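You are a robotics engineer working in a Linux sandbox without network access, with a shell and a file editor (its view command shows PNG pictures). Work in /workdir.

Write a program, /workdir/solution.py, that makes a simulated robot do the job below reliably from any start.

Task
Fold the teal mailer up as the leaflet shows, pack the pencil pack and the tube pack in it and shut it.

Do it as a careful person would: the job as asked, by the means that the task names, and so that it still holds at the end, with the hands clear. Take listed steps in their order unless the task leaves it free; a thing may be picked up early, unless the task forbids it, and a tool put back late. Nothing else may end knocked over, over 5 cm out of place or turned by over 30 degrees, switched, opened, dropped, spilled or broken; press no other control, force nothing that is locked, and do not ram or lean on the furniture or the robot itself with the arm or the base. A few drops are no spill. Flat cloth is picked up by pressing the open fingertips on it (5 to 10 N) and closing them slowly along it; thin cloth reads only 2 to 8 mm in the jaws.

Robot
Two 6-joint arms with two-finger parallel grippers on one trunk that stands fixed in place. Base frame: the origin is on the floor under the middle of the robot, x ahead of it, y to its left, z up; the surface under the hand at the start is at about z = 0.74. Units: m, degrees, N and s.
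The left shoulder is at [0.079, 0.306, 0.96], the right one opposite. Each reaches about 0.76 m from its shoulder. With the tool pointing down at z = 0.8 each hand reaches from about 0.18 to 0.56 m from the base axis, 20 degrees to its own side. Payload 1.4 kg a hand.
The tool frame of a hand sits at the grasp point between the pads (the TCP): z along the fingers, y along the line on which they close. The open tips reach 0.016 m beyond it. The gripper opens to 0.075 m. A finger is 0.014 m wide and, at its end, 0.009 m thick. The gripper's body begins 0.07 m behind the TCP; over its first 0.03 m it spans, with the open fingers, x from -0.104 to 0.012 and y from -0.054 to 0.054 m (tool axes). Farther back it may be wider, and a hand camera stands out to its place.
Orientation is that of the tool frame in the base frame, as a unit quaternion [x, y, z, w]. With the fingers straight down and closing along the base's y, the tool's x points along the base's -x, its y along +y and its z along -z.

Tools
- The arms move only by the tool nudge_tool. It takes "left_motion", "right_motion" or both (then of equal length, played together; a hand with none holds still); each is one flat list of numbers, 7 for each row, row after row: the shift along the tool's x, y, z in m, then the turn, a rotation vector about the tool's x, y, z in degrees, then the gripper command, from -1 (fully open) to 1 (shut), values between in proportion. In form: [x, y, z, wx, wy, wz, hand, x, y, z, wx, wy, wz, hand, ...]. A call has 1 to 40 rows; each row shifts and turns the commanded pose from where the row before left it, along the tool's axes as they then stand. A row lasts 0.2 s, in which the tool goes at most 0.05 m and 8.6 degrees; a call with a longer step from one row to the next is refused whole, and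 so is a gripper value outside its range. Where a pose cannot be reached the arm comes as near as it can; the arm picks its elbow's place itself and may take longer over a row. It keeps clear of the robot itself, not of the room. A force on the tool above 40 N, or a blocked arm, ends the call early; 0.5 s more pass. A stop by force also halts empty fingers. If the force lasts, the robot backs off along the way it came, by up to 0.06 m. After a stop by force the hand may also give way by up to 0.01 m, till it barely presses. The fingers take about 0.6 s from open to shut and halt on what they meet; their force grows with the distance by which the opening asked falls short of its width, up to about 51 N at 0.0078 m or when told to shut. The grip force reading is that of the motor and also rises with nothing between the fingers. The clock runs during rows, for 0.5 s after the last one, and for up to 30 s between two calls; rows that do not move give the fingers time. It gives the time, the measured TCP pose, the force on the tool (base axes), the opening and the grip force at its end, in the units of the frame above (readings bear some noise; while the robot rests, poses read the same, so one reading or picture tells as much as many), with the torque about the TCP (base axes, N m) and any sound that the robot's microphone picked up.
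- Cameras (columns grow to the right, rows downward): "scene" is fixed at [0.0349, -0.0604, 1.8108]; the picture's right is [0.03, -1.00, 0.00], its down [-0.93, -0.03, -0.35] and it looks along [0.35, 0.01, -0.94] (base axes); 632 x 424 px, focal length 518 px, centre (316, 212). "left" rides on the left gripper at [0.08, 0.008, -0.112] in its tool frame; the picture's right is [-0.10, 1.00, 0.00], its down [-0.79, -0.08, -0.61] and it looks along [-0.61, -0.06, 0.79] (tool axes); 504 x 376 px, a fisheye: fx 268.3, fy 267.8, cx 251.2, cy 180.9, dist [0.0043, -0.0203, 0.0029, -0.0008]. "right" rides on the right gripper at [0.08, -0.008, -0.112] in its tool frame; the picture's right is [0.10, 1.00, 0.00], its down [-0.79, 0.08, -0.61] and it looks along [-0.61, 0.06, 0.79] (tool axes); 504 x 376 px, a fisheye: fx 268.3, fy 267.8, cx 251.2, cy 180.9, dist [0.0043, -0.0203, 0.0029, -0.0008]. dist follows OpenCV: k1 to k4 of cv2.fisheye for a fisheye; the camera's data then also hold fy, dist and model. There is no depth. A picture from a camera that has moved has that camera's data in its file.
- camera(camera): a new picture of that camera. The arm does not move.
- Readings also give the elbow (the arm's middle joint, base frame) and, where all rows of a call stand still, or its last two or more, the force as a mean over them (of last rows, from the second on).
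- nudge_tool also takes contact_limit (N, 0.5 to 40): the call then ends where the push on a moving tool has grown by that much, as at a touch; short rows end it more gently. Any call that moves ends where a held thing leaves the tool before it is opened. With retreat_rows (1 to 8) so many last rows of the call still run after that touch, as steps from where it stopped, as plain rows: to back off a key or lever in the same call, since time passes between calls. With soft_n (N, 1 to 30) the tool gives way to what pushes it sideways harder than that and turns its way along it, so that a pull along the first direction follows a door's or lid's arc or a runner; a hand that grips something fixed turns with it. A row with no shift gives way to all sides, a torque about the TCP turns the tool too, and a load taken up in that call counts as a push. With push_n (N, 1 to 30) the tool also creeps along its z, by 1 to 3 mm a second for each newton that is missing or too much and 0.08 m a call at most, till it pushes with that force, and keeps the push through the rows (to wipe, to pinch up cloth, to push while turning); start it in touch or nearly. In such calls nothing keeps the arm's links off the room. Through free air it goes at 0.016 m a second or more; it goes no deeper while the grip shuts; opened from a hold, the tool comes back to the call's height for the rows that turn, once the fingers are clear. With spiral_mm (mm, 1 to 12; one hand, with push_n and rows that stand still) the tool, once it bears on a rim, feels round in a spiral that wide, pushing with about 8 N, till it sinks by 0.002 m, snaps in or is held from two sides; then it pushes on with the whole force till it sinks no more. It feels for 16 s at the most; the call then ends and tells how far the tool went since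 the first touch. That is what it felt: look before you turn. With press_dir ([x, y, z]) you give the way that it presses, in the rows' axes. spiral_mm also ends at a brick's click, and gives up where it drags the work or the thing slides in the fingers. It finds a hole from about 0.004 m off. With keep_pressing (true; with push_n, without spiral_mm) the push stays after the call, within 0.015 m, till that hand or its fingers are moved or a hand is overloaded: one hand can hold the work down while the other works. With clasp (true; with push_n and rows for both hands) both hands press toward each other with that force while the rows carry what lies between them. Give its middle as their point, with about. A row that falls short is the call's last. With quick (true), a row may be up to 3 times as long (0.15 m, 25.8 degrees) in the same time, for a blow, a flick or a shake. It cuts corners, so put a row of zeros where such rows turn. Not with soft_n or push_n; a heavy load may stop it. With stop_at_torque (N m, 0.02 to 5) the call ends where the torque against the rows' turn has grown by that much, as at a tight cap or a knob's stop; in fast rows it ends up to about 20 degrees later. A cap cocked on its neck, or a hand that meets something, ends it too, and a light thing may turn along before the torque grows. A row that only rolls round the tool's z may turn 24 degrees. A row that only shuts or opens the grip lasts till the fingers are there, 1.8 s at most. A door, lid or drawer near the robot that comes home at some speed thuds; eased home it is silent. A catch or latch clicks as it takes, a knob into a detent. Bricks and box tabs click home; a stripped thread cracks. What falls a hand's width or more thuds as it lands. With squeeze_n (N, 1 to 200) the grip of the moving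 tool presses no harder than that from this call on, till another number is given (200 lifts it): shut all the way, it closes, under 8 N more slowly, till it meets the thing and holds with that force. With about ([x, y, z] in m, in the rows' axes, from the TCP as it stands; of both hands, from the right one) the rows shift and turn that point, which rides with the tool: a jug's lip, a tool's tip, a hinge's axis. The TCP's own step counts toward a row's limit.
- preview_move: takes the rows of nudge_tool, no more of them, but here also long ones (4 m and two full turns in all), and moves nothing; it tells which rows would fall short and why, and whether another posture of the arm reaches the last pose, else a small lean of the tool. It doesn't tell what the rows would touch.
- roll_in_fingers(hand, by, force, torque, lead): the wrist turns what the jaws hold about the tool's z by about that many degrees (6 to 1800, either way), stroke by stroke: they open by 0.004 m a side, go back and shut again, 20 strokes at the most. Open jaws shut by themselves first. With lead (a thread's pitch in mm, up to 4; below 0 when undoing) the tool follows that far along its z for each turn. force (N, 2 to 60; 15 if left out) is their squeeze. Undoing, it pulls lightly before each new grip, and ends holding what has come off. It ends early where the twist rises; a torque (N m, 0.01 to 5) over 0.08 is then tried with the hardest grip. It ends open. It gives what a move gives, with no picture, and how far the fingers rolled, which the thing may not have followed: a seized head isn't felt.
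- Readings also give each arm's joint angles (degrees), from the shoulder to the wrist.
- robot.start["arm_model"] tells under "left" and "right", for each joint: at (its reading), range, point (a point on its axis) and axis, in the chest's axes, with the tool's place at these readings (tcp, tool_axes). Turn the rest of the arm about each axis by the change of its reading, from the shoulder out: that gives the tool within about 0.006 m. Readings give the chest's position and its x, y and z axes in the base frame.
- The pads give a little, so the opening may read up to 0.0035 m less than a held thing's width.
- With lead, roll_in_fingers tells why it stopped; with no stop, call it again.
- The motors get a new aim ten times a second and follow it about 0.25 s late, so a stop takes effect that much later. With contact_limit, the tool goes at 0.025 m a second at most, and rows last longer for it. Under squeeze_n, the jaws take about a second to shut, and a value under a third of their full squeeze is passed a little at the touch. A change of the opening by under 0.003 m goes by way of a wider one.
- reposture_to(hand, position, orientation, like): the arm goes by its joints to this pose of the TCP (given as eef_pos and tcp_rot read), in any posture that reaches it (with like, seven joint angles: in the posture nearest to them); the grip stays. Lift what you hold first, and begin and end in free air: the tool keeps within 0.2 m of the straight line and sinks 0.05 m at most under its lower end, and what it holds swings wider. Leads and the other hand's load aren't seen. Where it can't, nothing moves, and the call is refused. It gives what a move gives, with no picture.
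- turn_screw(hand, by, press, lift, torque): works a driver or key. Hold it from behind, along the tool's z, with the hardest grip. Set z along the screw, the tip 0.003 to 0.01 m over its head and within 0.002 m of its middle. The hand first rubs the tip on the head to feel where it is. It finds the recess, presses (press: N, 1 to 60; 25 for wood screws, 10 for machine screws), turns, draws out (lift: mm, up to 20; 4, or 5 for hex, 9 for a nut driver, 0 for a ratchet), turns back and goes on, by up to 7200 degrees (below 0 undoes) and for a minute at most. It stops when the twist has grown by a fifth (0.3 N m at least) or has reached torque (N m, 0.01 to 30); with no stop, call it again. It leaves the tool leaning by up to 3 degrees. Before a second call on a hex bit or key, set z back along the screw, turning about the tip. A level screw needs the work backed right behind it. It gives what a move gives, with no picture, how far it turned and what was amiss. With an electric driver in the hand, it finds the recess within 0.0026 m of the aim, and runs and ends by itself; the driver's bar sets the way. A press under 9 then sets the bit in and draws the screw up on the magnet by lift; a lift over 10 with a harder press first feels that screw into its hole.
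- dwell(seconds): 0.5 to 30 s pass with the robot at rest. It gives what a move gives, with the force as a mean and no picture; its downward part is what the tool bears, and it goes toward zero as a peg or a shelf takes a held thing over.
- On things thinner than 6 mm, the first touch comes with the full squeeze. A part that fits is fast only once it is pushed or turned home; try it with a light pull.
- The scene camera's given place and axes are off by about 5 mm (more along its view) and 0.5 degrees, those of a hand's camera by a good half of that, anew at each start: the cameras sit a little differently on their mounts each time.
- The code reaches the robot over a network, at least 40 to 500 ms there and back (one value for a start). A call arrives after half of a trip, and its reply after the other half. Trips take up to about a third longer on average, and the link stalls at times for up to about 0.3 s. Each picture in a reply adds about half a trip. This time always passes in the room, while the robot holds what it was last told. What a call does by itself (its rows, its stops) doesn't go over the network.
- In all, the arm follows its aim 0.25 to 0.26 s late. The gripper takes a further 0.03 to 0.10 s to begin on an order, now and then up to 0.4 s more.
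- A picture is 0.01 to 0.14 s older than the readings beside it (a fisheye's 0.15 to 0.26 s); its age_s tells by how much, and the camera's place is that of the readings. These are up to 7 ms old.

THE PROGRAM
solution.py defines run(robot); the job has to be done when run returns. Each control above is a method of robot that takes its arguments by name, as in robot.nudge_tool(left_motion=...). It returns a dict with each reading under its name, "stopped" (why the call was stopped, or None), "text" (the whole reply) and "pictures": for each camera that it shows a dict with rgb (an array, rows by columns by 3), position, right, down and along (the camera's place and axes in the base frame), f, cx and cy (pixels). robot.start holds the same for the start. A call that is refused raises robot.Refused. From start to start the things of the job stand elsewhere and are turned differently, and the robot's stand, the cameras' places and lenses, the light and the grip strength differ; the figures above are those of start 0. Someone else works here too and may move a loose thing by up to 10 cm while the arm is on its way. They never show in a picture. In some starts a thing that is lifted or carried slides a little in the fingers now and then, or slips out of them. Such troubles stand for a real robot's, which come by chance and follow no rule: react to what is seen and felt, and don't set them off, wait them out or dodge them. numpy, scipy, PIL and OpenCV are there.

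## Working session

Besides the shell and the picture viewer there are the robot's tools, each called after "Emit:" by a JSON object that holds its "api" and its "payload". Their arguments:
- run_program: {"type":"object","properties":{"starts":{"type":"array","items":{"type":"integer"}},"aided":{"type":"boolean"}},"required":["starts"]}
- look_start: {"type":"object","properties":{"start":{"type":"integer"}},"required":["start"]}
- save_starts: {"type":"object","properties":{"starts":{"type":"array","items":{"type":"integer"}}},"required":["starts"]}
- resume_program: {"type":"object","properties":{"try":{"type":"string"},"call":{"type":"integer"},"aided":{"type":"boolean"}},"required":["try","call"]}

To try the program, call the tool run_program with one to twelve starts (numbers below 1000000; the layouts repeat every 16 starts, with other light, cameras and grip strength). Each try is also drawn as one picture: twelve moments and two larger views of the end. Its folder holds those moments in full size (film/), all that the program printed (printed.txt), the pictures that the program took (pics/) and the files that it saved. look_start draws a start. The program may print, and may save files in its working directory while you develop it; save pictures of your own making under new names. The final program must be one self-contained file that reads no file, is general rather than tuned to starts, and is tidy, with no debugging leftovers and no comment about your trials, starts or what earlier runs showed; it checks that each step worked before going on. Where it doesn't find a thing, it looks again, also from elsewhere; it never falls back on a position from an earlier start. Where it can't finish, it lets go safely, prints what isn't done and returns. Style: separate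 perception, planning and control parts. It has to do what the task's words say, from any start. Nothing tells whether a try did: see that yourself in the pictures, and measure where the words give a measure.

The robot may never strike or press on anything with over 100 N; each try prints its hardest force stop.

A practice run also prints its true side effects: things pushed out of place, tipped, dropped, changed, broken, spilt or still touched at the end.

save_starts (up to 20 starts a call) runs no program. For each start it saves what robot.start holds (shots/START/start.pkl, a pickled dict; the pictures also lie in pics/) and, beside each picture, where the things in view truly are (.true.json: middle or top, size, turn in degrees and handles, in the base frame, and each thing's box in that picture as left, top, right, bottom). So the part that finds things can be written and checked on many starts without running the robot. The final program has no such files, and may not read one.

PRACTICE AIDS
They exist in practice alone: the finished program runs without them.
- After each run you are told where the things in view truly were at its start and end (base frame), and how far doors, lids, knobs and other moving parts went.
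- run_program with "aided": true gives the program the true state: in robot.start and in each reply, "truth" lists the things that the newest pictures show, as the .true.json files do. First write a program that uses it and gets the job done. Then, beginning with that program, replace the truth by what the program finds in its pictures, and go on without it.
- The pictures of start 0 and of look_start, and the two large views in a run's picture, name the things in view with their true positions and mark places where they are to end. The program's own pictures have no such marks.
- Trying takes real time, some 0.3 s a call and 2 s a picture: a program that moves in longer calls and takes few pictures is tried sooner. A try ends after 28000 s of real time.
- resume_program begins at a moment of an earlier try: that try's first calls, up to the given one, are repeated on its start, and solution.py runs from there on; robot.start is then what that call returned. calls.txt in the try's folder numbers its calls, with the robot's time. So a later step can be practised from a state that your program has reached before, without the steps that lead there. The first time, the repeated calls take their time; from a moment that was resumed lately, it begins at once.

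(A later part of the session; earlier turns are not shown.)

```bash
cd /workdir; cat src/b4_plans.py src/c_control.py
```

```text
from b3_strokes import *

HOME = np.eye(4)
DEPTH = 18


class Stations:
    """Where the mailer lies for each part of the work; for side 1 the right hand folds the long walls."""

    def __init__(self, room, side):
        def ahead(wish, clearance, support=0.08):
            return min(max(wish, room.edge + support), room.foot - clearance)

        self.side = side
        self.front = table_pose(ahead(0.36, 0.225), -0.10 * side, -90 - 85 * side)
        self.back = table_pose(ahead(0.38, 0.225), -0.03 * side, -90 - 90 * side)
        self.sides = table_pose(ahead(0.375, 0.22, 0.066), 0, -90)
        self.lid = table_pose(ahead(0.395, 0.22), 0.025, -100)


def apart(A, B):
    """The distance and the turn between two poses on the table."""
    return np.linalg.norm(A[:2, 3] - B[:2, 3]), abs(wrap(yaw_of(A) - yaw_of(B)))


def slide(M, goal, shape, room):
    """Poses along the table from M to the goal that keep a mailer of this shape off the leaflet."""
    distance, degrees = apart(M, goal)
    count, poses = max(int(distance / 0.03), int(degrees / 10)) + 1, []
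    for t in np.arange(1, count + 1) / count:
        S = table_pose(*(M[:2, 3] * (1 - t) + goal[:2, 3] * t), yaw_of(M) + t * wrap(yaw_of(goal) - yaw_of(M)))
        beyond = (shape @ S[0, :3] - 0.8 * shape[:, 2]).max() + S[0, 3] - room.foot + 0.012
        poses.append(shifted(S, -EX * max(beyond, 0)))
    return poses


class Hop:
    """One carry of the mailer by a flap, which is first pinched up if it lies flat."""

    def __init__(self, pinch, handle, standing, angle, path, margin):
        self.pinch, self.handle, self.standing, self.angle, self.path, self.margin = pinch, handle, standing, angle, path, margin


class Porter:
    """Plans how the mailer is carried to a goal by its flaps, in one hop or by way of a second hold."""

    PLACES = {"front": (-60, -30, 30, 60), "tuck": (-35, 0, 35), "front ear+": (-8,), "front ear-": (8,),
              "wing+": (-12,), "wing-": (12,)}
    COST = {"front": 0.0, "tuck": 0.4, "front ear": 0.6, "wing": 1.5}

    def __init__(self, belief, room):
        self.room, self.ways = room, {}
        self.places = self.PLACES if belief.angle("back") < 12 else {"front": (-30, 30)}
        self.angles = {name: belief.angle(name) for name in self.places}
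        self.shape = apply(inverse(belief.place()), belief.points())
        self.handles = {name: [Handle(name, hand, sense, along, pitch) for hand in HANDS for sense in (1, -1)
                               for along in self.places[name] for pitch in (-20, 0, 20)] for name in self.angles}

    def margin(self, handle, M, make, *settings):
        key = (handle, make.__name__, settings)
        if key not in self.ways:
            ways = make(HOME, *settings)
            self.ways[key] = sum(ways.values(), []) if isinstance(ways, dict) else ways if isinstance(ways, list) else [ways]
        return least_comfort(handle.hand, self.ways[key], M)

    def pinch(self, name, M):
        """The best handle for pinching a flap up with both fingers over the table, and its margin."""
        def margin(handle):
            tips = apply(M @ handle.frame, np.array([[handle.root, 0, 0], [handle.length + 14, 0, 0]]) * MM)[:, 0]
            support = min(tips.min() - self.room.edge, self.room.foot - 0.02 - tips.max()) / MM
            least = support if support < 0 else min(support, self.margin(handle, M, handle.pinch_ways))
            return min(least, 10 + least / 100) if handle.pitch else least

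        return max(((margin(handle), handle) for handle in self.handles[name]), key=lambda option: option[0])

    def holds(self, name, angle, M):
        """The ways to get hold of a flap at M, as hops that go nowhere yet."""
        margin, pinch = self.pinch(name, M) if angle < Handle.STANDING else (90, None)
        hops = []
        for standing in (True, False)[:1 + (name != "front" and angle < Handle.STANDING)]:
            lifted = angle >= (Handle.STANDING if standing else Handle.LOW)
            if lifted or margin > 0:
                entry = round(angle) if lifted else 42 if standing else 25
                hops += [Hop(None if lifted else pinch, handle, standing, held, [],
                             min(90 if lifted else margin, self.margin(handle, M, handle.entry, entry, DEPTH, standing)))
                         for handle in self.handles[name] if standing or not handle.pitch for held in (62, 88)[standing:]]
        return [hop for hop in hops if hop.margin > 0]

    def along(self, hop, path):
        margin = hop.margin
        for M in path[::-2]:
            margin = min(margin, self.margin(hop.handle, M, hop.handle.held, hop.angle, DEPTH))
            if margin < 0:
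                break
        return Hop(hop.pinch, hop.handle, hop.standing, hop.angle, path, margin)

    def cost(self, hop, onward=90):
        margin = min(hop.margin, onward)
        strain = 0.3 * (hop.handle.name != "front" and hop.angle > 62) + abs(hop.handle.pitch) / 200
        return self.COST[hop.handle.name.strip("+-")] + strain + 8 / min(margin - 1, 25) if margin > 2 else np.inf

    def stopovers(self, M, goal):
        turn_by = wrap(yaw_of(goal) - yaw_of(M))
        for yaw in yaw_of(M) + np.sign(turn_by) * np.arange(0, abs(turn_by) + 1, 15):
            for x in (0.35, 0.39, 0.43, 0.47):
                for y in (-0.15, -0.075, 0, 0.075, 0.15):
                    path = slide(M, table_pose(x, y, yaw), self.shape, self.room)
                    points = apply(path[-1], self.shape)[:, 0]
                    if points.mean() > self.room.edge + 0.05 and points.min() > 0.12:
                        yield path

    def plan(self, M, goals):
        """The cheapest first hop, and the goal that it leads to."""
        holds = [hop for name, angle in self.angles.items() for hop in self.holds(name, angle, M)]
        options = []
        for goal in goals:
            path = slide(M, goal, self.shape, self.room)
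            hops = [self.along(hop, path) for hop in holds]
            options += [(self.cost(hop) + (hop.handle.name != "front"), hop, goal) for hop in hops if hop.handle.name == "front"]
        if min((option[0] for option in options), default=np.inf) > 1.3:
            for goal in goals:
                for path in self.stopovers(M, goal):
                    hops = [hop for hop in (self.along(hop, path) for hop in holds) if hop.margin > 2]
                    rest = slide(path[-1], goal, self.shape, self.room)
                    for by_front in {hop.handle.name == "front" for hop in hops}:
                        second = self.holds("front", 45 if by_front else self.angles["front"], path[-1])
                        onward = max((self.along(hop, rest).margin for hop in second), default=0)
                        further = 0 if onward > 2 else 3 + apart(path[-1], goal)[1] / 30
                        options += [(1 + further + len(path) / 100 + self.cost(hop, 90 if further else onward), hop, goal)
                                    for hop in hops if (hop.handle.name == "front") == by_front]
        for cost, hop, goal in sorted(options, key=lambda option: option[0]):
            if cost < np.inf and self.clear(hop, M):
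                return hop, goal
        raise Setback("no hand can carry the mailer from where it lies")

    def clear(self, hop, M):
        leaflet = self.room.leaflet_points()
        ways = hop.handle.entry(M, 45 if hop.standing else 25, DEPTH, hop.standing)["near"]
        ways += [hop.handle.held(S, hop.angle, DEPTH) for S in hop.path] + (hop.pinch.pinch_ways(M) if hop.pinch else [])
        return all(thing_gap(way.T, way.opening, leaflet) > 0.01 for way in ways)


def working_area(M, path, stations, room):
    """Points on the table that the mailer and the fingers will pass over."""
    flat = mailer_points(HOME, np.zeros(len(PANELS) - 1))[::3]
    cross = np.vstack([flat[abs(flat[:, 1]) < 0.06], cuboid((-245, 245), (-30, 0, 30), (0,))])
    poses = [M] + path + slide(path[-1], stations.front, flat, room) + slide(stations.front, stations.back, flat, room)
    areas = [apply(S, flat) for S in poses] + [apply(stations.back, cuboid((-40, 0, 40), (300,), (0,)))]
    return np.vstack(areas + [apply(S, cross) for S in slide(stations.back, stations.sides, cross, room)])[:, :2]


def distance_to(area, pack, P):
    return cKDTree(area).query(pack.points(P)[:, :2])[0].min()


def parking_places(pack, P, area, room):
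    """Places on the pack's side of the table, clear of the area and handy for its hand, the best first."""
    side = np.sign(P[1, 3]) or 1
    taken = np.vstack([area, room.points(but=pack)[:, :2]])
    places = [table_pose(x, y * side, yaw) for x in np.arange(max(room.edge + 0.08, 0.34), 0.56, 0.04)
              for y in (0.26, 0.31, 0.36, 0.41, 0.46) for yaw in (0, 45, 90, 135)]
    tree = cKDTree(taken)

    def merit(Q):
        gap = tree.query(pack.points(Q)[:, :2])[0].min()
        return 8 * min(gap, 0.06) - np.hypot(Q[0, 3] - 0.42, abs(Q[1, 3]) - 0.33)

    return sorted(places, key=merit, reverse=True)[:12]


def in_mailer(P, margin=0.0):
    return abs(P[0, 3]) < 0.075 + margin and abs(P[1, 3]) < 0.045 + margin / 2


def berthed(pack, P):
    """Whether a pack, given in the mailer's frame, leaves room for the wings and the tuck flap."""
    u, v, w = pack.points(P).T / MM
    return -64 < u.min() and u.max() < 70 and -30 < v.min() and P[2, 3] < pack.berth[2] + 0.01


class Transfer:
    """A hand's pose in a pack's frame before and after the jaws shut, and its pose where it sets the pack down."""

    def __init__(self, hand, pick, grip, place, margin):
        self.hand, self.pick, self.grip, self.place, self.margin = hand, pick, grip, place, margin


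def plan_transfer(pack, P, places, points, opening, awkward=False):
    """The best way to move a pack to one of the places; awkward grips, askew or off its middle, only if allowed."""
    def margin(hand, T, width):
        least = min(comfort(hand, Way(T)), comfort(hand, Way(shifted(T, UP * 0.045))), 25)
        return least if least < 3 else min(least, 2 * thing_gap(T, width, points) / MM + 8)

    options = []
    twists = [(0, 0, 0)] + list(itertools.product((0, -15, 15, -30, 30), (0, -10, 10), (0, -0.25, 0.25)))[1:] * awkward
    for hand, roll, pitch, (skew, lean, along) in itertools.product(HANDS, (0, 180), (-40, -25, -10, 0, 10, 25), twists):
        R = aim(0, 0, roll) @ turn(EY, pitch)
        grip = pose([along * pack.size[0], 0, 0.006 + 0.007 * sind(abs(pitch))] - R[:, 2] * TIP, R)
        pick = pose(R=turn(UP, skew) @ turn(EX, lean)) @ grip
        first = margin(hand, P @ pick, opening)
        strain = abs(pitch) / 8 + abs(skew) / 3 + abs(lean) / 2 + 16 * abs(along)
        for rank, half_turn in itertools.product(range(len(places) if first > 3 else 0), (0, 180)):
            place = places[rank] @ pose(R=turn(UP, half_turn)) @ grip
            if KINEMATICS[hand].margin(place) > 3:
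                options.append((first - strain - rank / 2, Transfer(hand, pick, grip, place, first)))
    best, best_score = None, -np.inf
    for bound, transfer in sorted(options, key=lambda option: -option[0]):
        if bound < best_score:
            break
        second = margin(transfer.hand, transfer.place, pack.size[1] + 0.008)
        score = bound - max(transfer.margin - second, 0)
        if second > 3 and score > best_score:
            best, best_score = transfer, score
    return best
from b4_plans import *
# ======================================================================================
# Control
# ======================================================================================


def need(condition, otherwise):
    if not condition:
        raise Setback(otherwise)


class Arm:
    """What one arm was told and what it read, and how both differ from where the tool truly is."""

    def __init__(self, hand, belief, reply):
        self.hand, self.belief, self.kinematics = hand, belief, KINEMATICS[hand]
        self.local, self.drift = np.zeros(6), np.zeros(6)
        self.take(reply)
        self.told, self.way, self.astray = self.read, Way(self.pose, self.width), False

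    def take(self, reply):
        self.read = pose(reply[self.hand + "_eef_pos"], Rotation.from_quat(reply[self.hand + "_tcp_rot"]).as_matrix())
        q = self.kinematics.solve(self.read)
        self.q = np.radians(np.delete(reply[self.hand + "_joint angles"], 2)) if q is None else q
        self.width, self.posture = reply[self.hand + "_gripper_width"], reply[self.hand + "_joint angles"]
        self.force, self.grip = np.array(reply[self.hand + "_force"]), reply[self.hand + "_gripper_force"]

    def restart(self):
        """After a stop the command lies only roughly where the arm is."""
        self.told, self.way, self.astray = self.read, Way(self.pose, self.way.opening), True

    @property
    def offsets(self):
        return self.belief.x[Belief.JOINTS[self.hand]]

    @property
    def holding(self):
        clamping = self.width > max(self.way.opening, 0) + 0.7 * MM and self.way.opening < 10 * MM
        return clamping or np.linalg.norm(self.way.force) > 3

    @property
    def pose(self):
        return nudged(self.kinematics.forward(self.q + self.offsets), self.local)

    def joints_for(self, T):
        q = self.kinematics.solve(nudged(T, -self.local))
        need(q is not None and (Kinematics.LOW < q - self.offsets).all() and (q - self.offsets < Kinematics.HIGH).all(),
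             f"the {self.hand} hand cannot reach {np.round(T[:3, 3], 3)}")
        return q - self.offsets

    def rows(self, ways, shift, degrees, hold):
        """Commanded poses and grips along the ways, led on for the joints' friction and give."""
        path, last = [], self.way
        for way in ways:
            way.opening = last.opening if way.opening is None else way.opening
            count = max(steps(last.T, way.T, shift, degrees), int(np.linalg.norm(way.force - last.force) / 5) + 1)
            path += [last.toward(way, (i + 1) / count) for i in range(count)]
            last = way
        joints = [self.joints_for(way.T) for way in [self.way] + path]
        rows, told = [], self.told
        for way, before, q in zip(path, joints, joints[1:]):
            reversal = np.radians(1.5 if np.linalg.norm(way.force) > 15 else 0.1)
            self.drift = np.clip(self.drift + (q - before) / reversal, -1, 1)
            target = self.kinematics.forward(q + SAG + STICTION * self.drift + give(self.kinematics, q, way.wrench()))
            count = steps(told, target, 0.049, 8.5)
            grip = float(np.clip(1 - 2 * way.opening / OPEN, -1, 1))
            rows += [(between(told, target, (i + 1) / count), grip) for i in range(count)]
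            told = target
        self.way = last
        return rows + rows[-1:] * hold


class Rig:
    """The robot's two arms and three cameras, with what is known about the mailer and the room."""

    def __init__(self, robot):
        self.robot, self.belief, self.room = robot, Belief(), Room()
        self.random, self.clicks = np.random.default_rng(0), 0
        self.arms = {hand: Arm(hand, self.belief, robot.start) for hand in HANDS}
        self.mounts = {hand: find_mount(Picture(robot.start["pictures"][hand]), hand) for hand in HANDS}

    @property
    def M(self):
        return self.belief.place()

    def move(self, hand, ways, shift=0.04, degrees=8, hold=0, **options):
        self.move_together({hand: ways}, shift, degrees, hold, **options)

    def move_together(self, ways, shift=0.04, degrees=8, hold=0, **options):
        """Move hands along their ways in steps no longer than shift and degrees, then hold for some rows."""
        rows = {hand: self.arms[hand].rows(way if isinstance(way, list) else [way], shift, degrees, hold)
                for hand, way in ways.items()}
        length = max(map(len, rows.values()))
        for first in range(0, length, 40):
            motions, told = {}, {hand: self.arms[hand].told for hand in rows}
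            for hand, path in rows.items():
                numbers = motions[hand + "_motion"] = []
                for T, grip in (path + path[-1:] * (length - len(path)))[first:first + 40]:
                    step, told[hand] = inverse(told[hand]) @ T, T
                    numbers += [round(float(n), 6) for n in (*step[:3, 3], *np.degrees(log_rot(step[:3, :3])), grip)]
            reply = self._call(self.robot.nudge_tool, **motions, **options)
            for hand in rows:
                self.arms[hand].told = told[hand]
            self._take(reply)

    def _take(self, reply):
        trouble = reply["stopped"]
        for hand, arm in self.arms.items():
            arm.take(reply)
            short = [reply[key] for key in reply if key.startswith(hand) and "out of reach" in key]
            if reply["stopped"] or short:
                arm.restart()
                trouble = trouble or f"the {hand} hand fell short: {short[0]}"
        if trouble:
            raise (Slip if "left the tool" in trouble else Setback)(trouble)

    def route(self, hand, goal, but=None):
        arm = self.arms[hand]
        goal.opening = arm.way.opening if goal.opening is None else goal.opening
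        return route(hand, arm.way, goal, np.vstack([self.belief.points(), self.room.points(but)]), self.arms[OTHER[hand]].pose)

    def go(self, hand, goal, but=None, **options):
        """Move a hand through free air, unless it is there already."""
        way = self.arms[hand].way
        if steps(way.T, goal.T, 0.012, 3) > 1 or way.opening != goal.opening:
            self.move(hand, self.route(hand, goal, but), **options)

    def view(self, camera):
        picture = Picture(self._call(self.robot.camera, camera=camera)["pictures"][camera])
        arms = {hand: (arm.q, arm.width) for hand, arm in self.arms.items()}
        return View(picture, arms, *((camera, self.mounts[camera]) if camera in HANDS else ()))

    def sighting(self, view):
        return Sighting(self.belief, view, self.room)

    def learn(self, view):
        return self.adopt(track(self.belief, view, self.room, self.random), view)

    def adopt(self, fit, view):
        """Update the belief from a fit, if it shows the mailer; the arms' ways keep meaning the poses they are in."""
        if fit.sound:
            before = {hand: arm.pose for hand, arm in self.arms.items()}
            self.belief.x, self.belief.P = fit.x, fit.P
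            if view.hand:
                self.arms[view.hand].local = fit.x[Belief.LOCAL].copy()
            for hand, arm in self.arms.items():
                arm.way.T = arm.pose @ inverse(before[hand]) @ arm.way.T
        return fit.sound

    def look(self, camera):
        self.belief.disturb(2 * MM, 1)
        return self.learn(self.view(camera))

    def choose(self, hand, *guesses):
        """Look, and believe whichever of these guesses at some creases explains the picture best."""
        view, fits = self.view(hand), []
        for angles in guesses:
            belief = copy.deepcopy(self.belief)
            for name, degrees in angles.items():
                belief.expect_angle(name, degrees, 3)
            fits.append(Sighting(belief, view, self.room).fit(self.random))
        best = max(fits, key=lambda fit: fit.merit)
        need(self.adopt(best, view), f"the {hand} hand's camera does not find the mailer")

    def expect(self, spread, angles):
        for name, degrees in angles.items():
            self.belief.expect_angle(name, degrees, spread)

    def approach(self, hand, ways_at, but=None, **options):
        """Go to the ways that belong to the mailer's place and look from there; follow if it lies elsewhere."""
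        for _ in range(3):
            first, *further = ways_at(self.M)
            if self.arms[hand].astray:
                self.move(hand, self.route(hand, first, but), **options)
                self._anchor(hand)
            self.move(hand, self.route(hand, first, but) + further, **options)
            need(self.look(hand) or self.arms[OTHER[hand]].holding, f"the {hand} hand's camera does not find the mailer")
            if steps(self.arms[hand].way.T, ways_at(self.M)[-1].T, 0.018, 9) == 1:
                return self.M
        raise Setback("the mailer does not keep still")

    def let_go(self, hand, opening=0.03, back=0.08, up=0.0):
        """Take the force off, open the jaws and draw back along the fingers."""
        arm = self.arms[hand]
        here = Way(arm.pose, arm.way.opening)
        options = [backed(Way(here.T, opening), back * t, up * t + 0.04 * rise) for t in (1, 0.6, 0.3) for rise in (0, 1)]
        away = next((way for way in options if comfort(hand, way) > 3), Way(here.T, opening))
        self.move(hand, [here] + [Way(here.T, opening) for _ in range(3)] + [away], shift=0.02, squeeze_n=200)

    def retire(self, *hands, spot=()):
        """Bring free hands to their perches."""
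        goals = {hand: perch(hand, *spot) for hand in hands or HANDS}
        ways = {hand: self.route(hand, goal) for hand, goal in goals.items() if steps(self.arms[hand].way.T, goal.T, 0.03, 8) > 1}
        if ways:
            self.move_together(ways, squeeze_n=200)
        for hand in goals:
            self._anchor(hand)

    def _anchor(self, hand):
        """After a stop, name the commanded pose outright, so that the rows that follow count from a known place."""
        arm = self.arms[hand]
        if not arm.astray:
            return
        position, orientation = arm.told[:3, 3].tolist(), Rotation.from_matrix(arm.told[:3, :3]).as_quat().tolist()
        self._take(self._call(self.robot.reposture_to, hand=arm.hand, position=position, orientation=orientation, like=list(arm.posture)))
        arm.astray = False

    def _call(self, control, **arguments):
        try:
            reply = control(**arguments)
        except self.robot.Refused as refusal:
            raise Setback(str(refusal)) from refusal
        self.clicks += "click" in str(reply.get("heard"))
        return reply
```

```bash
cd /workdir; sed -n 1,330p src/d_skills.py
```

```text
from c_control import *


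class Flaps:
    """Pinching up, clamping and bending the flaps of the blank, and carrying it by them."""

    def __init__(self, rig):
        self.rig = rig

    def pinch(self, handle, enough):
        """Tip a flap up, stroke after stroke, till it rests at this angle or more."""
        for _ in range(7):
            M = self.rig.approach(handle.hand, lambda M: [handle.pinching(M, handle.root, w) for w in (60, 22)], squeeze_n=200)
            if self.rig.belief.angle(handle.name) >= enough:
                return
            self.tip_up(handle, M)
        raise Setback(f"the {handle.name} flap does not come up")

    def tip_up(self, handle, M):
        """One finger holds the flap's root down while the other tips its edge up, for as long as the edge stays on it."""
        rig, hand, arm, press = self.rig, handle.hand, self.rig.arms[handle.hand], handle.PRESS
        angle = rig.belief.angle(handle.name)
        rig.move(hand, handle.pinching(M, handle.root, 10), shift=0.004)
        x = handle.root - 0.7 * (handle.where(M, arm.pose, handle.HEEL)[0] - handle.root)
        rig.move(hand, handle.pinching(M, x, 3, press=1), shift=0.002)
        x = handle.where(M, arm.pose, handle.HEEL)[0]
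        rig.move(hand, handle.pinching(M, x, 1, press=0.85 * press))
        flex = handle.where(M, arm.pose, handle.HEEL) - (x, 1)

        def on_heel(*keys):
            heel = -(arm.width / 2 + FINGER) / MM
            x, w = handle.where(M, arm.pose, heel) - flex
            return [handle.pinching(M, x, w + up, lift, share * press, heel, opening) for lift, share, opening, up in keys]

        rig.expect(20, {handle.name: angle + 12})
        with contextlib.suppress(Setback):
            rig.move(hand, handle.pinching(M, x, 1, 0, 0.85 * press, handle.HEEL + 2.5, handle.length - 4), hold=7, squeeze_n=7.5)
            rig.move(hand, on_heel((0.2, 1, handle.length - 14, 0)), degrees=0.9 if angle < 8 else 3, squeeze_n=11)
            rig.move(hand, on_heel(*((t, 1.05 - 0.2 * t, handle.length - 14, 0) for t in np.arange(2, 7) / 6)), degrees=2.6)
        for _ in range(2):
            lift, share = (handle.tipped(M, arm.pose), 0) if arm.astray else (1, 0.4)
            ways = on_heel((lift, share, 75, 0), (lift, 0, 75, 2), (0.85 * lift, 0, 75, 24), (0.1 * lift, 0, 75, 69))
            with contextlib.suppress(Setback):
                rig.move(hand, ways[0], hold=2, squeeze_n=200)
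                break
        rig.move(hand, ways[1:], shift=0.02)
        rig.belief.disturb(4 * MM, 2)

    def clamp(self, handle, standing, depth=DEPTH):
        """Close the jaws on a lifted flap; gives the angle at which they hold it."""
        rig, hand = self.rig, handle.hand

        def entry(M):
            return handle.entry(M, max(rig.belief.angle(handle.name), 20), depth, standing)

        ways = entry(rig.approach(hand, lambda M: entry(M)["near"], squeeze_n=200))
        need(rig.belief.angle(handle.name) > (30 if standing else 15), f"the {handle.name} flap lies too low to be clamped")
        rig.expect(20, {handle.name: 45})
        rig.move(hand, ways["astride"], shift=0.012 if standing else 0.008)
        rig.move(hand, ways["close"], 0.006, 4, 1)
        self.check_clamp(handle)
        return 88 if standing else 62

    def check_clamp(self, handle):
        need(0.7 * MM < self.rig.arms[handle.hand].width < 5.5 * MM, f"the {handle.name} flap is not in the jaws")

    def bend(self, handle, M, start, end, depth=DEPTH):
        angles = np.linspace(start, end, int(abs(end - start) / 8) + 2)[1:]
        self.rig.move(handle.hand, [handle.held(M, a, depth, press=1 + 3 * (a > 125)) for a in angles], degrees=7)

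    def carry(self, handle, path, angle, depth=DEPTH):
        self.rig.belief.expect_place(path[len(path) // 2], 0.06, 25)
        self.rig.move(handle.hand, [handle.held(M, angle, depth, up=2) for M in path], 0.03, 7)
        self.check_clamp(handle)
        self.rig.belief.expect_place(path[-1], 7 * MM, 3.5)

    def release(self, handle, M, angle, rest, depth=DEPTH):
        """Ease the flap back toward its rest as far as the arm can follow, and let it go."""
        rig, hand = self.rig, handle.hand
        eased = next((a for a in np.arange(max(rest + 8, 45), angle, 5)
                      if least_comfort(hand, [handle.held(M, a, d) for d in (depth, -30)]) > 8), angle)
        self.bend(handle, M, angle, eased, depth)
        rig.move(hand, handle.held(M, eased, depth, 30), hold=2)
        rig.move(hand, next((way for way in (handle.held(M, eased, d, 30) for d in (-30, -15)) if comfort(hand, way) > 3),
                            handle.held(M, eased, -5, 30)), shift=0.02)
        rig.expect(8, {handle.name: rest})
        rig.belief.disturb((eased - rest) * 0.3 * MM, 2)

    def hop(self, hop):
        """Carry the mailer as planned, unless the pinch has pushed the hold out of reach."""
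        rig, handle = self.rig, hop.handle
        if hop.pinch:
            self.pinch(hop.pinch, handle.STANDING if hop.standing else handle.LOW)
            if hop.pinch.hand != handle.hand:
                rig.retire(hop.pinch.hand)
        before = rig.belief.angle(handle.name)
        if hop.pinch and least_comfort(handle.hand, sum(handle.entry(rig.M, before, DEPTH, hop.standing).values(), [])) < 0:
            return
        angle = self.clamp(handle, hop.standing)
        M, shape = rig.M, apply(inverse(rig.M), rig.belief.points())
        if hop.angle != angle:
            self.bend(handle, M, angle, hop.angle)
        path = slide(M, hop.path[-1], shape, rig.room)
        self.carry(handle, path, hop.angle)
        self.release(handle, path[-1], hop.angle, max(before, rest_angle(hop.angle)))

    def crease_front(self, stations):
        """Bend the front wall far over, so that it stays up, and bring the blank to the next station."""
        rig, side = self.rig, stations.side
        handle, depth = Handle("front", HAND_AT[side], -side, -30 * side), 15
        angle = self.clamp(handle, True, depth)
        M = rig.M
        rig.expect(20, {"front": 70})
        self.bend(handle, M, angle, 154, depth)
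        self.bend(handle, M, 154, 88, depth)
        path = slide(M, stations.back, apply(inverse(M), rig.belief.points()), rig.room)
        self.carry(handle, path, 88, depth)
        self.release(handle, path[-1], 88, 78, depth)
        rig.expect(5, {name: min(rig.belief.angle(name), 12) for name in ("front ear+", "front ear-")})

    def crease_back(self, side):
        """With the floor held down, pull the back wall up by the tuck and push it far over by the lid."""
        rig, hand, holder = self.rig, HAND_AT[side], HAND_AT[-side]
        flat = rig.belief.angle("back") < 12
        if flat and rig.belief.angle("tuck") < Handle.LOW:
            margin, handle = Porter(rig.belief, rig.room).pinch("tuck", rig.M)
            need(margin > 2, "the tuck flap is out of reach")
            rig.retire(OTHER[handle.hand])
            self.pinch(handle, Handle.LOW)
        rig.retire(hand)
        M = rig.approach(holder, lambda M: [floor_hold(M, side, up) for up in (90, 40)])
        rig.move(holder, floor_hold(M, side, 2, 1), shift=0.008)
        rig.move(holder, floor_hold(M, side, 0, 17))
        rig.expect(8, {"front": min(rig.belief.angle("front"), 70)})
        handle = Handle("back", hand, side, 0, -10)

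        def plan(M):
            return back_wall_ways(M, handle, *(rig.belief.angle(name) for name in ("back", "lid", "tuck")))

        if flat:
            self.clamp(Handle("tuck", hand, side, 0, -10), False)
            ways = plan(rig.M)
            rig.expect(25, {"back": 45, "lid": -15, "tuck": 20})
            rig.move(hand, ways["pull"] + ways["lower"])
            self.check_clamp(handle)
            rig.move(hand, ways["open"], hold=2)
        else:
            ways = plan(rig.approach(hand, lambda M: plan(M)["near"], squeeze_n=200))
            rig.expect(25, {"back": 60, "lid": -20, "tuck": 15})
        rig.move(hand, ways["slide"], shift=0.015)
        rig.move(hand, ways["clamp"], hold=3)
        self.check_clamp(handle)
        rig.expect(20, {"back ear+": -25, "back ear-": -25})
        rig.move(hand, ways["fold"], shift=0.015)
        rig.move(holder, [floor_hold(M, side, up, 0, out) for up, out in ((0, 0), (47, 22), (72, 42), (110, 115))], shift=0.02)
        for way in ways["crease"]:
            rig.move(hand, way, hold=1)
        rig.move(hand, ways["stand"], shift=0.015)
        rig.move(hand, ways["free"], hold=2)
        rig.move(hand, ways["leave"], shift=0.02)
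        rig.expect(6, {"back": 86, "lid": -42, "tuck": 11})
        rig.expect(12, {"back ear+": -40, "back ear-": -40})
        rig.belief.disturb(4 * MM, 2)


class Sides:
    """Turning the ears in and rolling the side walls over them."""

    def __init__(self, rig):
        self.rig, self.clicks = rig, {}

    def hold_front(self, side, u, w, lean):
        rig, hand = self.rig, HAND_AT[side]
        M = rig.approach(hand, lambda M: [front_hold(M, side, u, 85, lean, 35, rig.belief.angle("front"))], squeeze_n=200)
        rig.move(hand, [front_hold(M, side, u, 45, lean, 35, rig.belief.angle("front")), front_hold(M, side, u, w, lean, 35)], shift=0.015)
        rig.move(hand, front_hold(M, side, u, w, lean), hold=3)
        need(0.7 * MM < rig.arms[hand].width < 5.5 * MM, "the front wall is not in the jaws")
        rig.expect(3, {"front": 89})

    def hold_wall(self, side):
        rig, hand = self.rig, HAND_AT[side]
        M = rig.approach(hand, lambda M: [wall_hold(M, side, 30, 65)], squeeze_n=200)
        rig.move(hand, wall_hold(M, side, 30, -6), shift=0.015)
        rig.move(hand, wall_hold(M, side, 7.5, -6), hold=3)
        need(6 * MM < rig.arms[hand].width < 13 * MM, "the side wall is not in the jaws")

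    def pin(self, side, station, press):
        """Slide the held mailer to a station and press it on the table there."""
        rig, hand = self.rig, HAND_AT[side]
        T = station @ inverse(rig.M) @ rig.arms[hand].way.T
        rig.move(hand, [Way(T), Way(T, force=-press * UP)], 0.012, 4)
        rig.belief.expect_place(station, 6 * MM, 3)

    def turn_ears(self, side):
        """Sweep both ears in, and again each one that does not stay there."""
        rig, hand = self.rig, HAND_AT[side]
        ears = {wall: wall + " ear" + TAG[side] for wall in ("back", "front")}
        for stroke in range(8):
            wall = next((wall for wall, ear in ears.items() if rig.belief.angle(ear) < (80 if stroke < 5 else 74)), None)
            if wall is None:
                return
            ways = ear_ways(rig.approach(hand, lambda M: ear_ways(M, side, wall)["above"]), side, wall)
            rig.expect(6, {name: rig.belief.angle(name) for name in ("back", "lid", *ears.values())})
            rig.expect(35, {ears[wall]: 65})
            for part, shift in (("behind", 0.015), ("hook", 0.012), ("sweep", 0.010), ("leave", 0.015)):
                rig.move(hand, ways[part], shift)
            rig.look(hand)
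        raise Setback("the ears do not stay turned in")

    def stand_back_wall(self, side):
        """Take the back ear and set its wall square."""
        rig, hand = self.rig, HAND_AT[side]
        M = rig.approach(hand, lambda M: [ear_grip(M, side, rig.belief.angle("back"), 34, 45)])
        wall = rig.belief.angle("back")
        rig.move(hand, [ear_grip(M, side, wall, 34), ear_grip(M, side, wall, 0)], shift=0.012, hold=2)
        rig.move(hand, ear_grip(M, side, 93, 0, press=3), degrees=3)
        rig.move(hand, [ear_grip(M, side, 90, 0), ear_grip(M, side, 90, 30)], hold=2)
        rig.move(hand, ear_grip(M, side, 90, 30, 45), shift=0.02)
        rig.expect(3, {"back": 87})

    def roll_wall(self, side, last):
        """The holder tips the box so that a fingertip gets under the side flap, which is then rolled over the ears."""
        rig, hand, holder = self.rig, HAND_AT[side], HAND_AT[-side]
        M = rig.approach(hand, lambda M: [side_tip(M, side, 240, 60)])
        hold, curl = inverse(M) @ rig.arms[holder].way.T, rig.belief.angle("inner" + TAG[side])
        rig.move(hand, side_tip(M, side, 228, 14), shift=0.015)
        rig.move(holder, [Way(M @ hold), Way(tilted(M, side, 9) @ hold)], degrees=3)
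        rig.move(hand, [side_tip(M, side, 196, 15), side_tip(M, side, 190, 22)], shift=0.012)
        rig.move(holder, [Way(M @ hold), Way(M @ hold, force=-10 * UP)], degrees=3)
        rig.expect(30, side_creases(side, 45, 45, 45))
        ways = [side_way(M, side, key, curl) for key in SIDE_KEYS[:6]]
        rig.move(hand, ways[:4], 0.012, 4)
        rig.move(hand, ways[4:], 0.008, 4)
        self.double_up(M, side, last)

    def roll_again(self, side, last):
        """One finger pushes a side wall that has sprung open upright, and the other one comes down on its inner half."""
        rig, hand = self.rig, HAND_AT[side]
        M = rig.approach(hand, lambda M: [backed(sprung_ways(M, side)[0], 0.06)], squeeze_n=200)
        rig.move(hand, sprung_ways(M, side), 0.008, 4)
        self.double_up(M, side, last)

    def double_up(self, M, side, last):
        """Shut the jaws on a side flap that stands between them, so that its inner half comes down inside."""
        rig, hand, holder = self.rig, HAND_AT[side], HAND_AT[-side]
        ways, self.clicks[side] = [side_way(M, side, key) for key in SIDE_KEYS[6:]], rig.clicks
        rig.expect(20, side_creases(side, *SPRUNG))
        if last:
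            rig.let_go(holder)
            rig.retire(holder)
        rig.move(hand, ways[:-2], 0.012, 4)
        rig.move(hand, Way(ways[-2].T, 0), 0.012, 4, 5, squeeze_n=22)
        rig.move(hand, Way(ways[-1].T, 0, -3 * UP), degrees=3, hold=3, squeeze_n=8)
        need(6 * MM < rig.arms[hand].width < 13 * MM, "the side wall is not doubled up in the jaws")
        rig.expect(2, {wall + " ear" + TAG[side]: 90 for wall in ("front", "back")})
        self.seat(M, side)

    def seat(self, M, side):
        """With the jaws lightly shut on a doubled-up side wall, stroke its inner half down till the tab clicks into the floor."""
        rig, hand, arm = self.rig, HAND_AT[side], self.rig.arms[HAND_AT[side]]
        for attempt in range(5):
            if attempt or arm.grip > 16:
                rig.move(hand, [wall_hold(M, side, 8.2, 3), wall_hold(M, side, 14, 3)], shift=0.004, hold=1, squeeze_n=200)
                rig.move(hand, wall_hold(M, side, 0, 3), hold=5, squeeze_n=7)
            rig.move(hand, wall_hold(M, side, 8.2), hold=3, squeeze_n=200)
            rig.move(hand, wall_hold(M, side, 8.2, -10, 14), shift=0.003, hold=1)
            if self.home(side) and (arm.grip < 22 or attempt > 1):
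                break
        rig.expect(3, side_creases(side, *SHUT))
        rig.belief.disturb(4 * MM, 3)
        rig.let_go(hand)

    def home(self, side):
        """Whether a side wall's tab has clicked since that wall was last rolled."""
        return self.rig.clicks > self.clicks.get(side, np.inf)

    def stands(self, side):
        """Look whether a rolled side wall has stayed shut or has sprung open."""
        rig, hand = self.rig, HAND_AT[side]
        rig.move(hand, rig.route(hand, ridge_way(rig.M, side, 115)))
        rig.choose(hand, side_creases(side, *SHUT), side_creases(side, *SPRUNG))
        return rig.belief.angle("outer" + TAG[side]) > 75

    def press_ridge(self, side):
        """Press on a side wall till its tab clicks into the floor."""
        rig, hand = self.rig, HAND_AT[side]
        rig.move(hand, ridge_way(rig.M, side, 66), shift=0.015)
        for press in (6, 13, 19):
            rig.move(hand, ridge_way(rig.M, side, 62, press))
            if self.home(side):
                break
        rig.move(hand, [ridge_way(rig.M, side, 64), ridge_way(rig.M, side, 115)], shift=0.015)


class Packs:
    """Looking at the packs from close by, picking them up and setting them down."""

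    LOW, OVER_WALL = 0.03, 0.076

    def __init__(self, rig):
        self.rig = rig

    def spot(self, pack, hand, expected, radius=0.16):
        """A pack's pose from a hand's camera, if it lies near the expected one, be it higher or lower."""
        rig = self.rig
        sighting, best, quality = rig.sighting(rig.view(hand)), None, pack.faint
        for base in sorted(TABLE + np.array([0.002, 0.02, 0.04]), key=lambda base: abs(base - expected[2, 3])):
            P, found = find_pack(sighting, pack, rig.room, base, expected[:3, 3], radius)
            if found > quality:
                best, quality = P @ pose(R=turn(UP, 180 * (apart(P, expected)[1] > 90))), found + 0.03
            if quality > pack.clear:
                break
        return best

    def inspect(self, pack, P):
        """Look from above whether a pack lies about here, and note what is seen."""
        rig = self.rig
        hand = "left" if P[1, 3] > 0 else "right"
        rig.retire(OTHER[hand])
        rig.go(hand, lookout(hand, np.clip(P[:3, 3], (0.28, -0.46, 0), (min(rig.room.foot - 0.07, 0.6), 0.46, 1))), squeeze_n=200)
        seen = self.spot(pack, hand, P)
        if seen is None:
            rig.room.empty.setdefault(pack, []).append(P[:3, 3])
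        else:
            rig.room.packs[pack] = seen

    def take(self, pack, P, plan, opening):
        """Grip a pack lying at P as planned; the plan is made again if a close look finds it elsewhere."""
        rig, room = self.rig, self.rig.room
        for _ in range(4):
```

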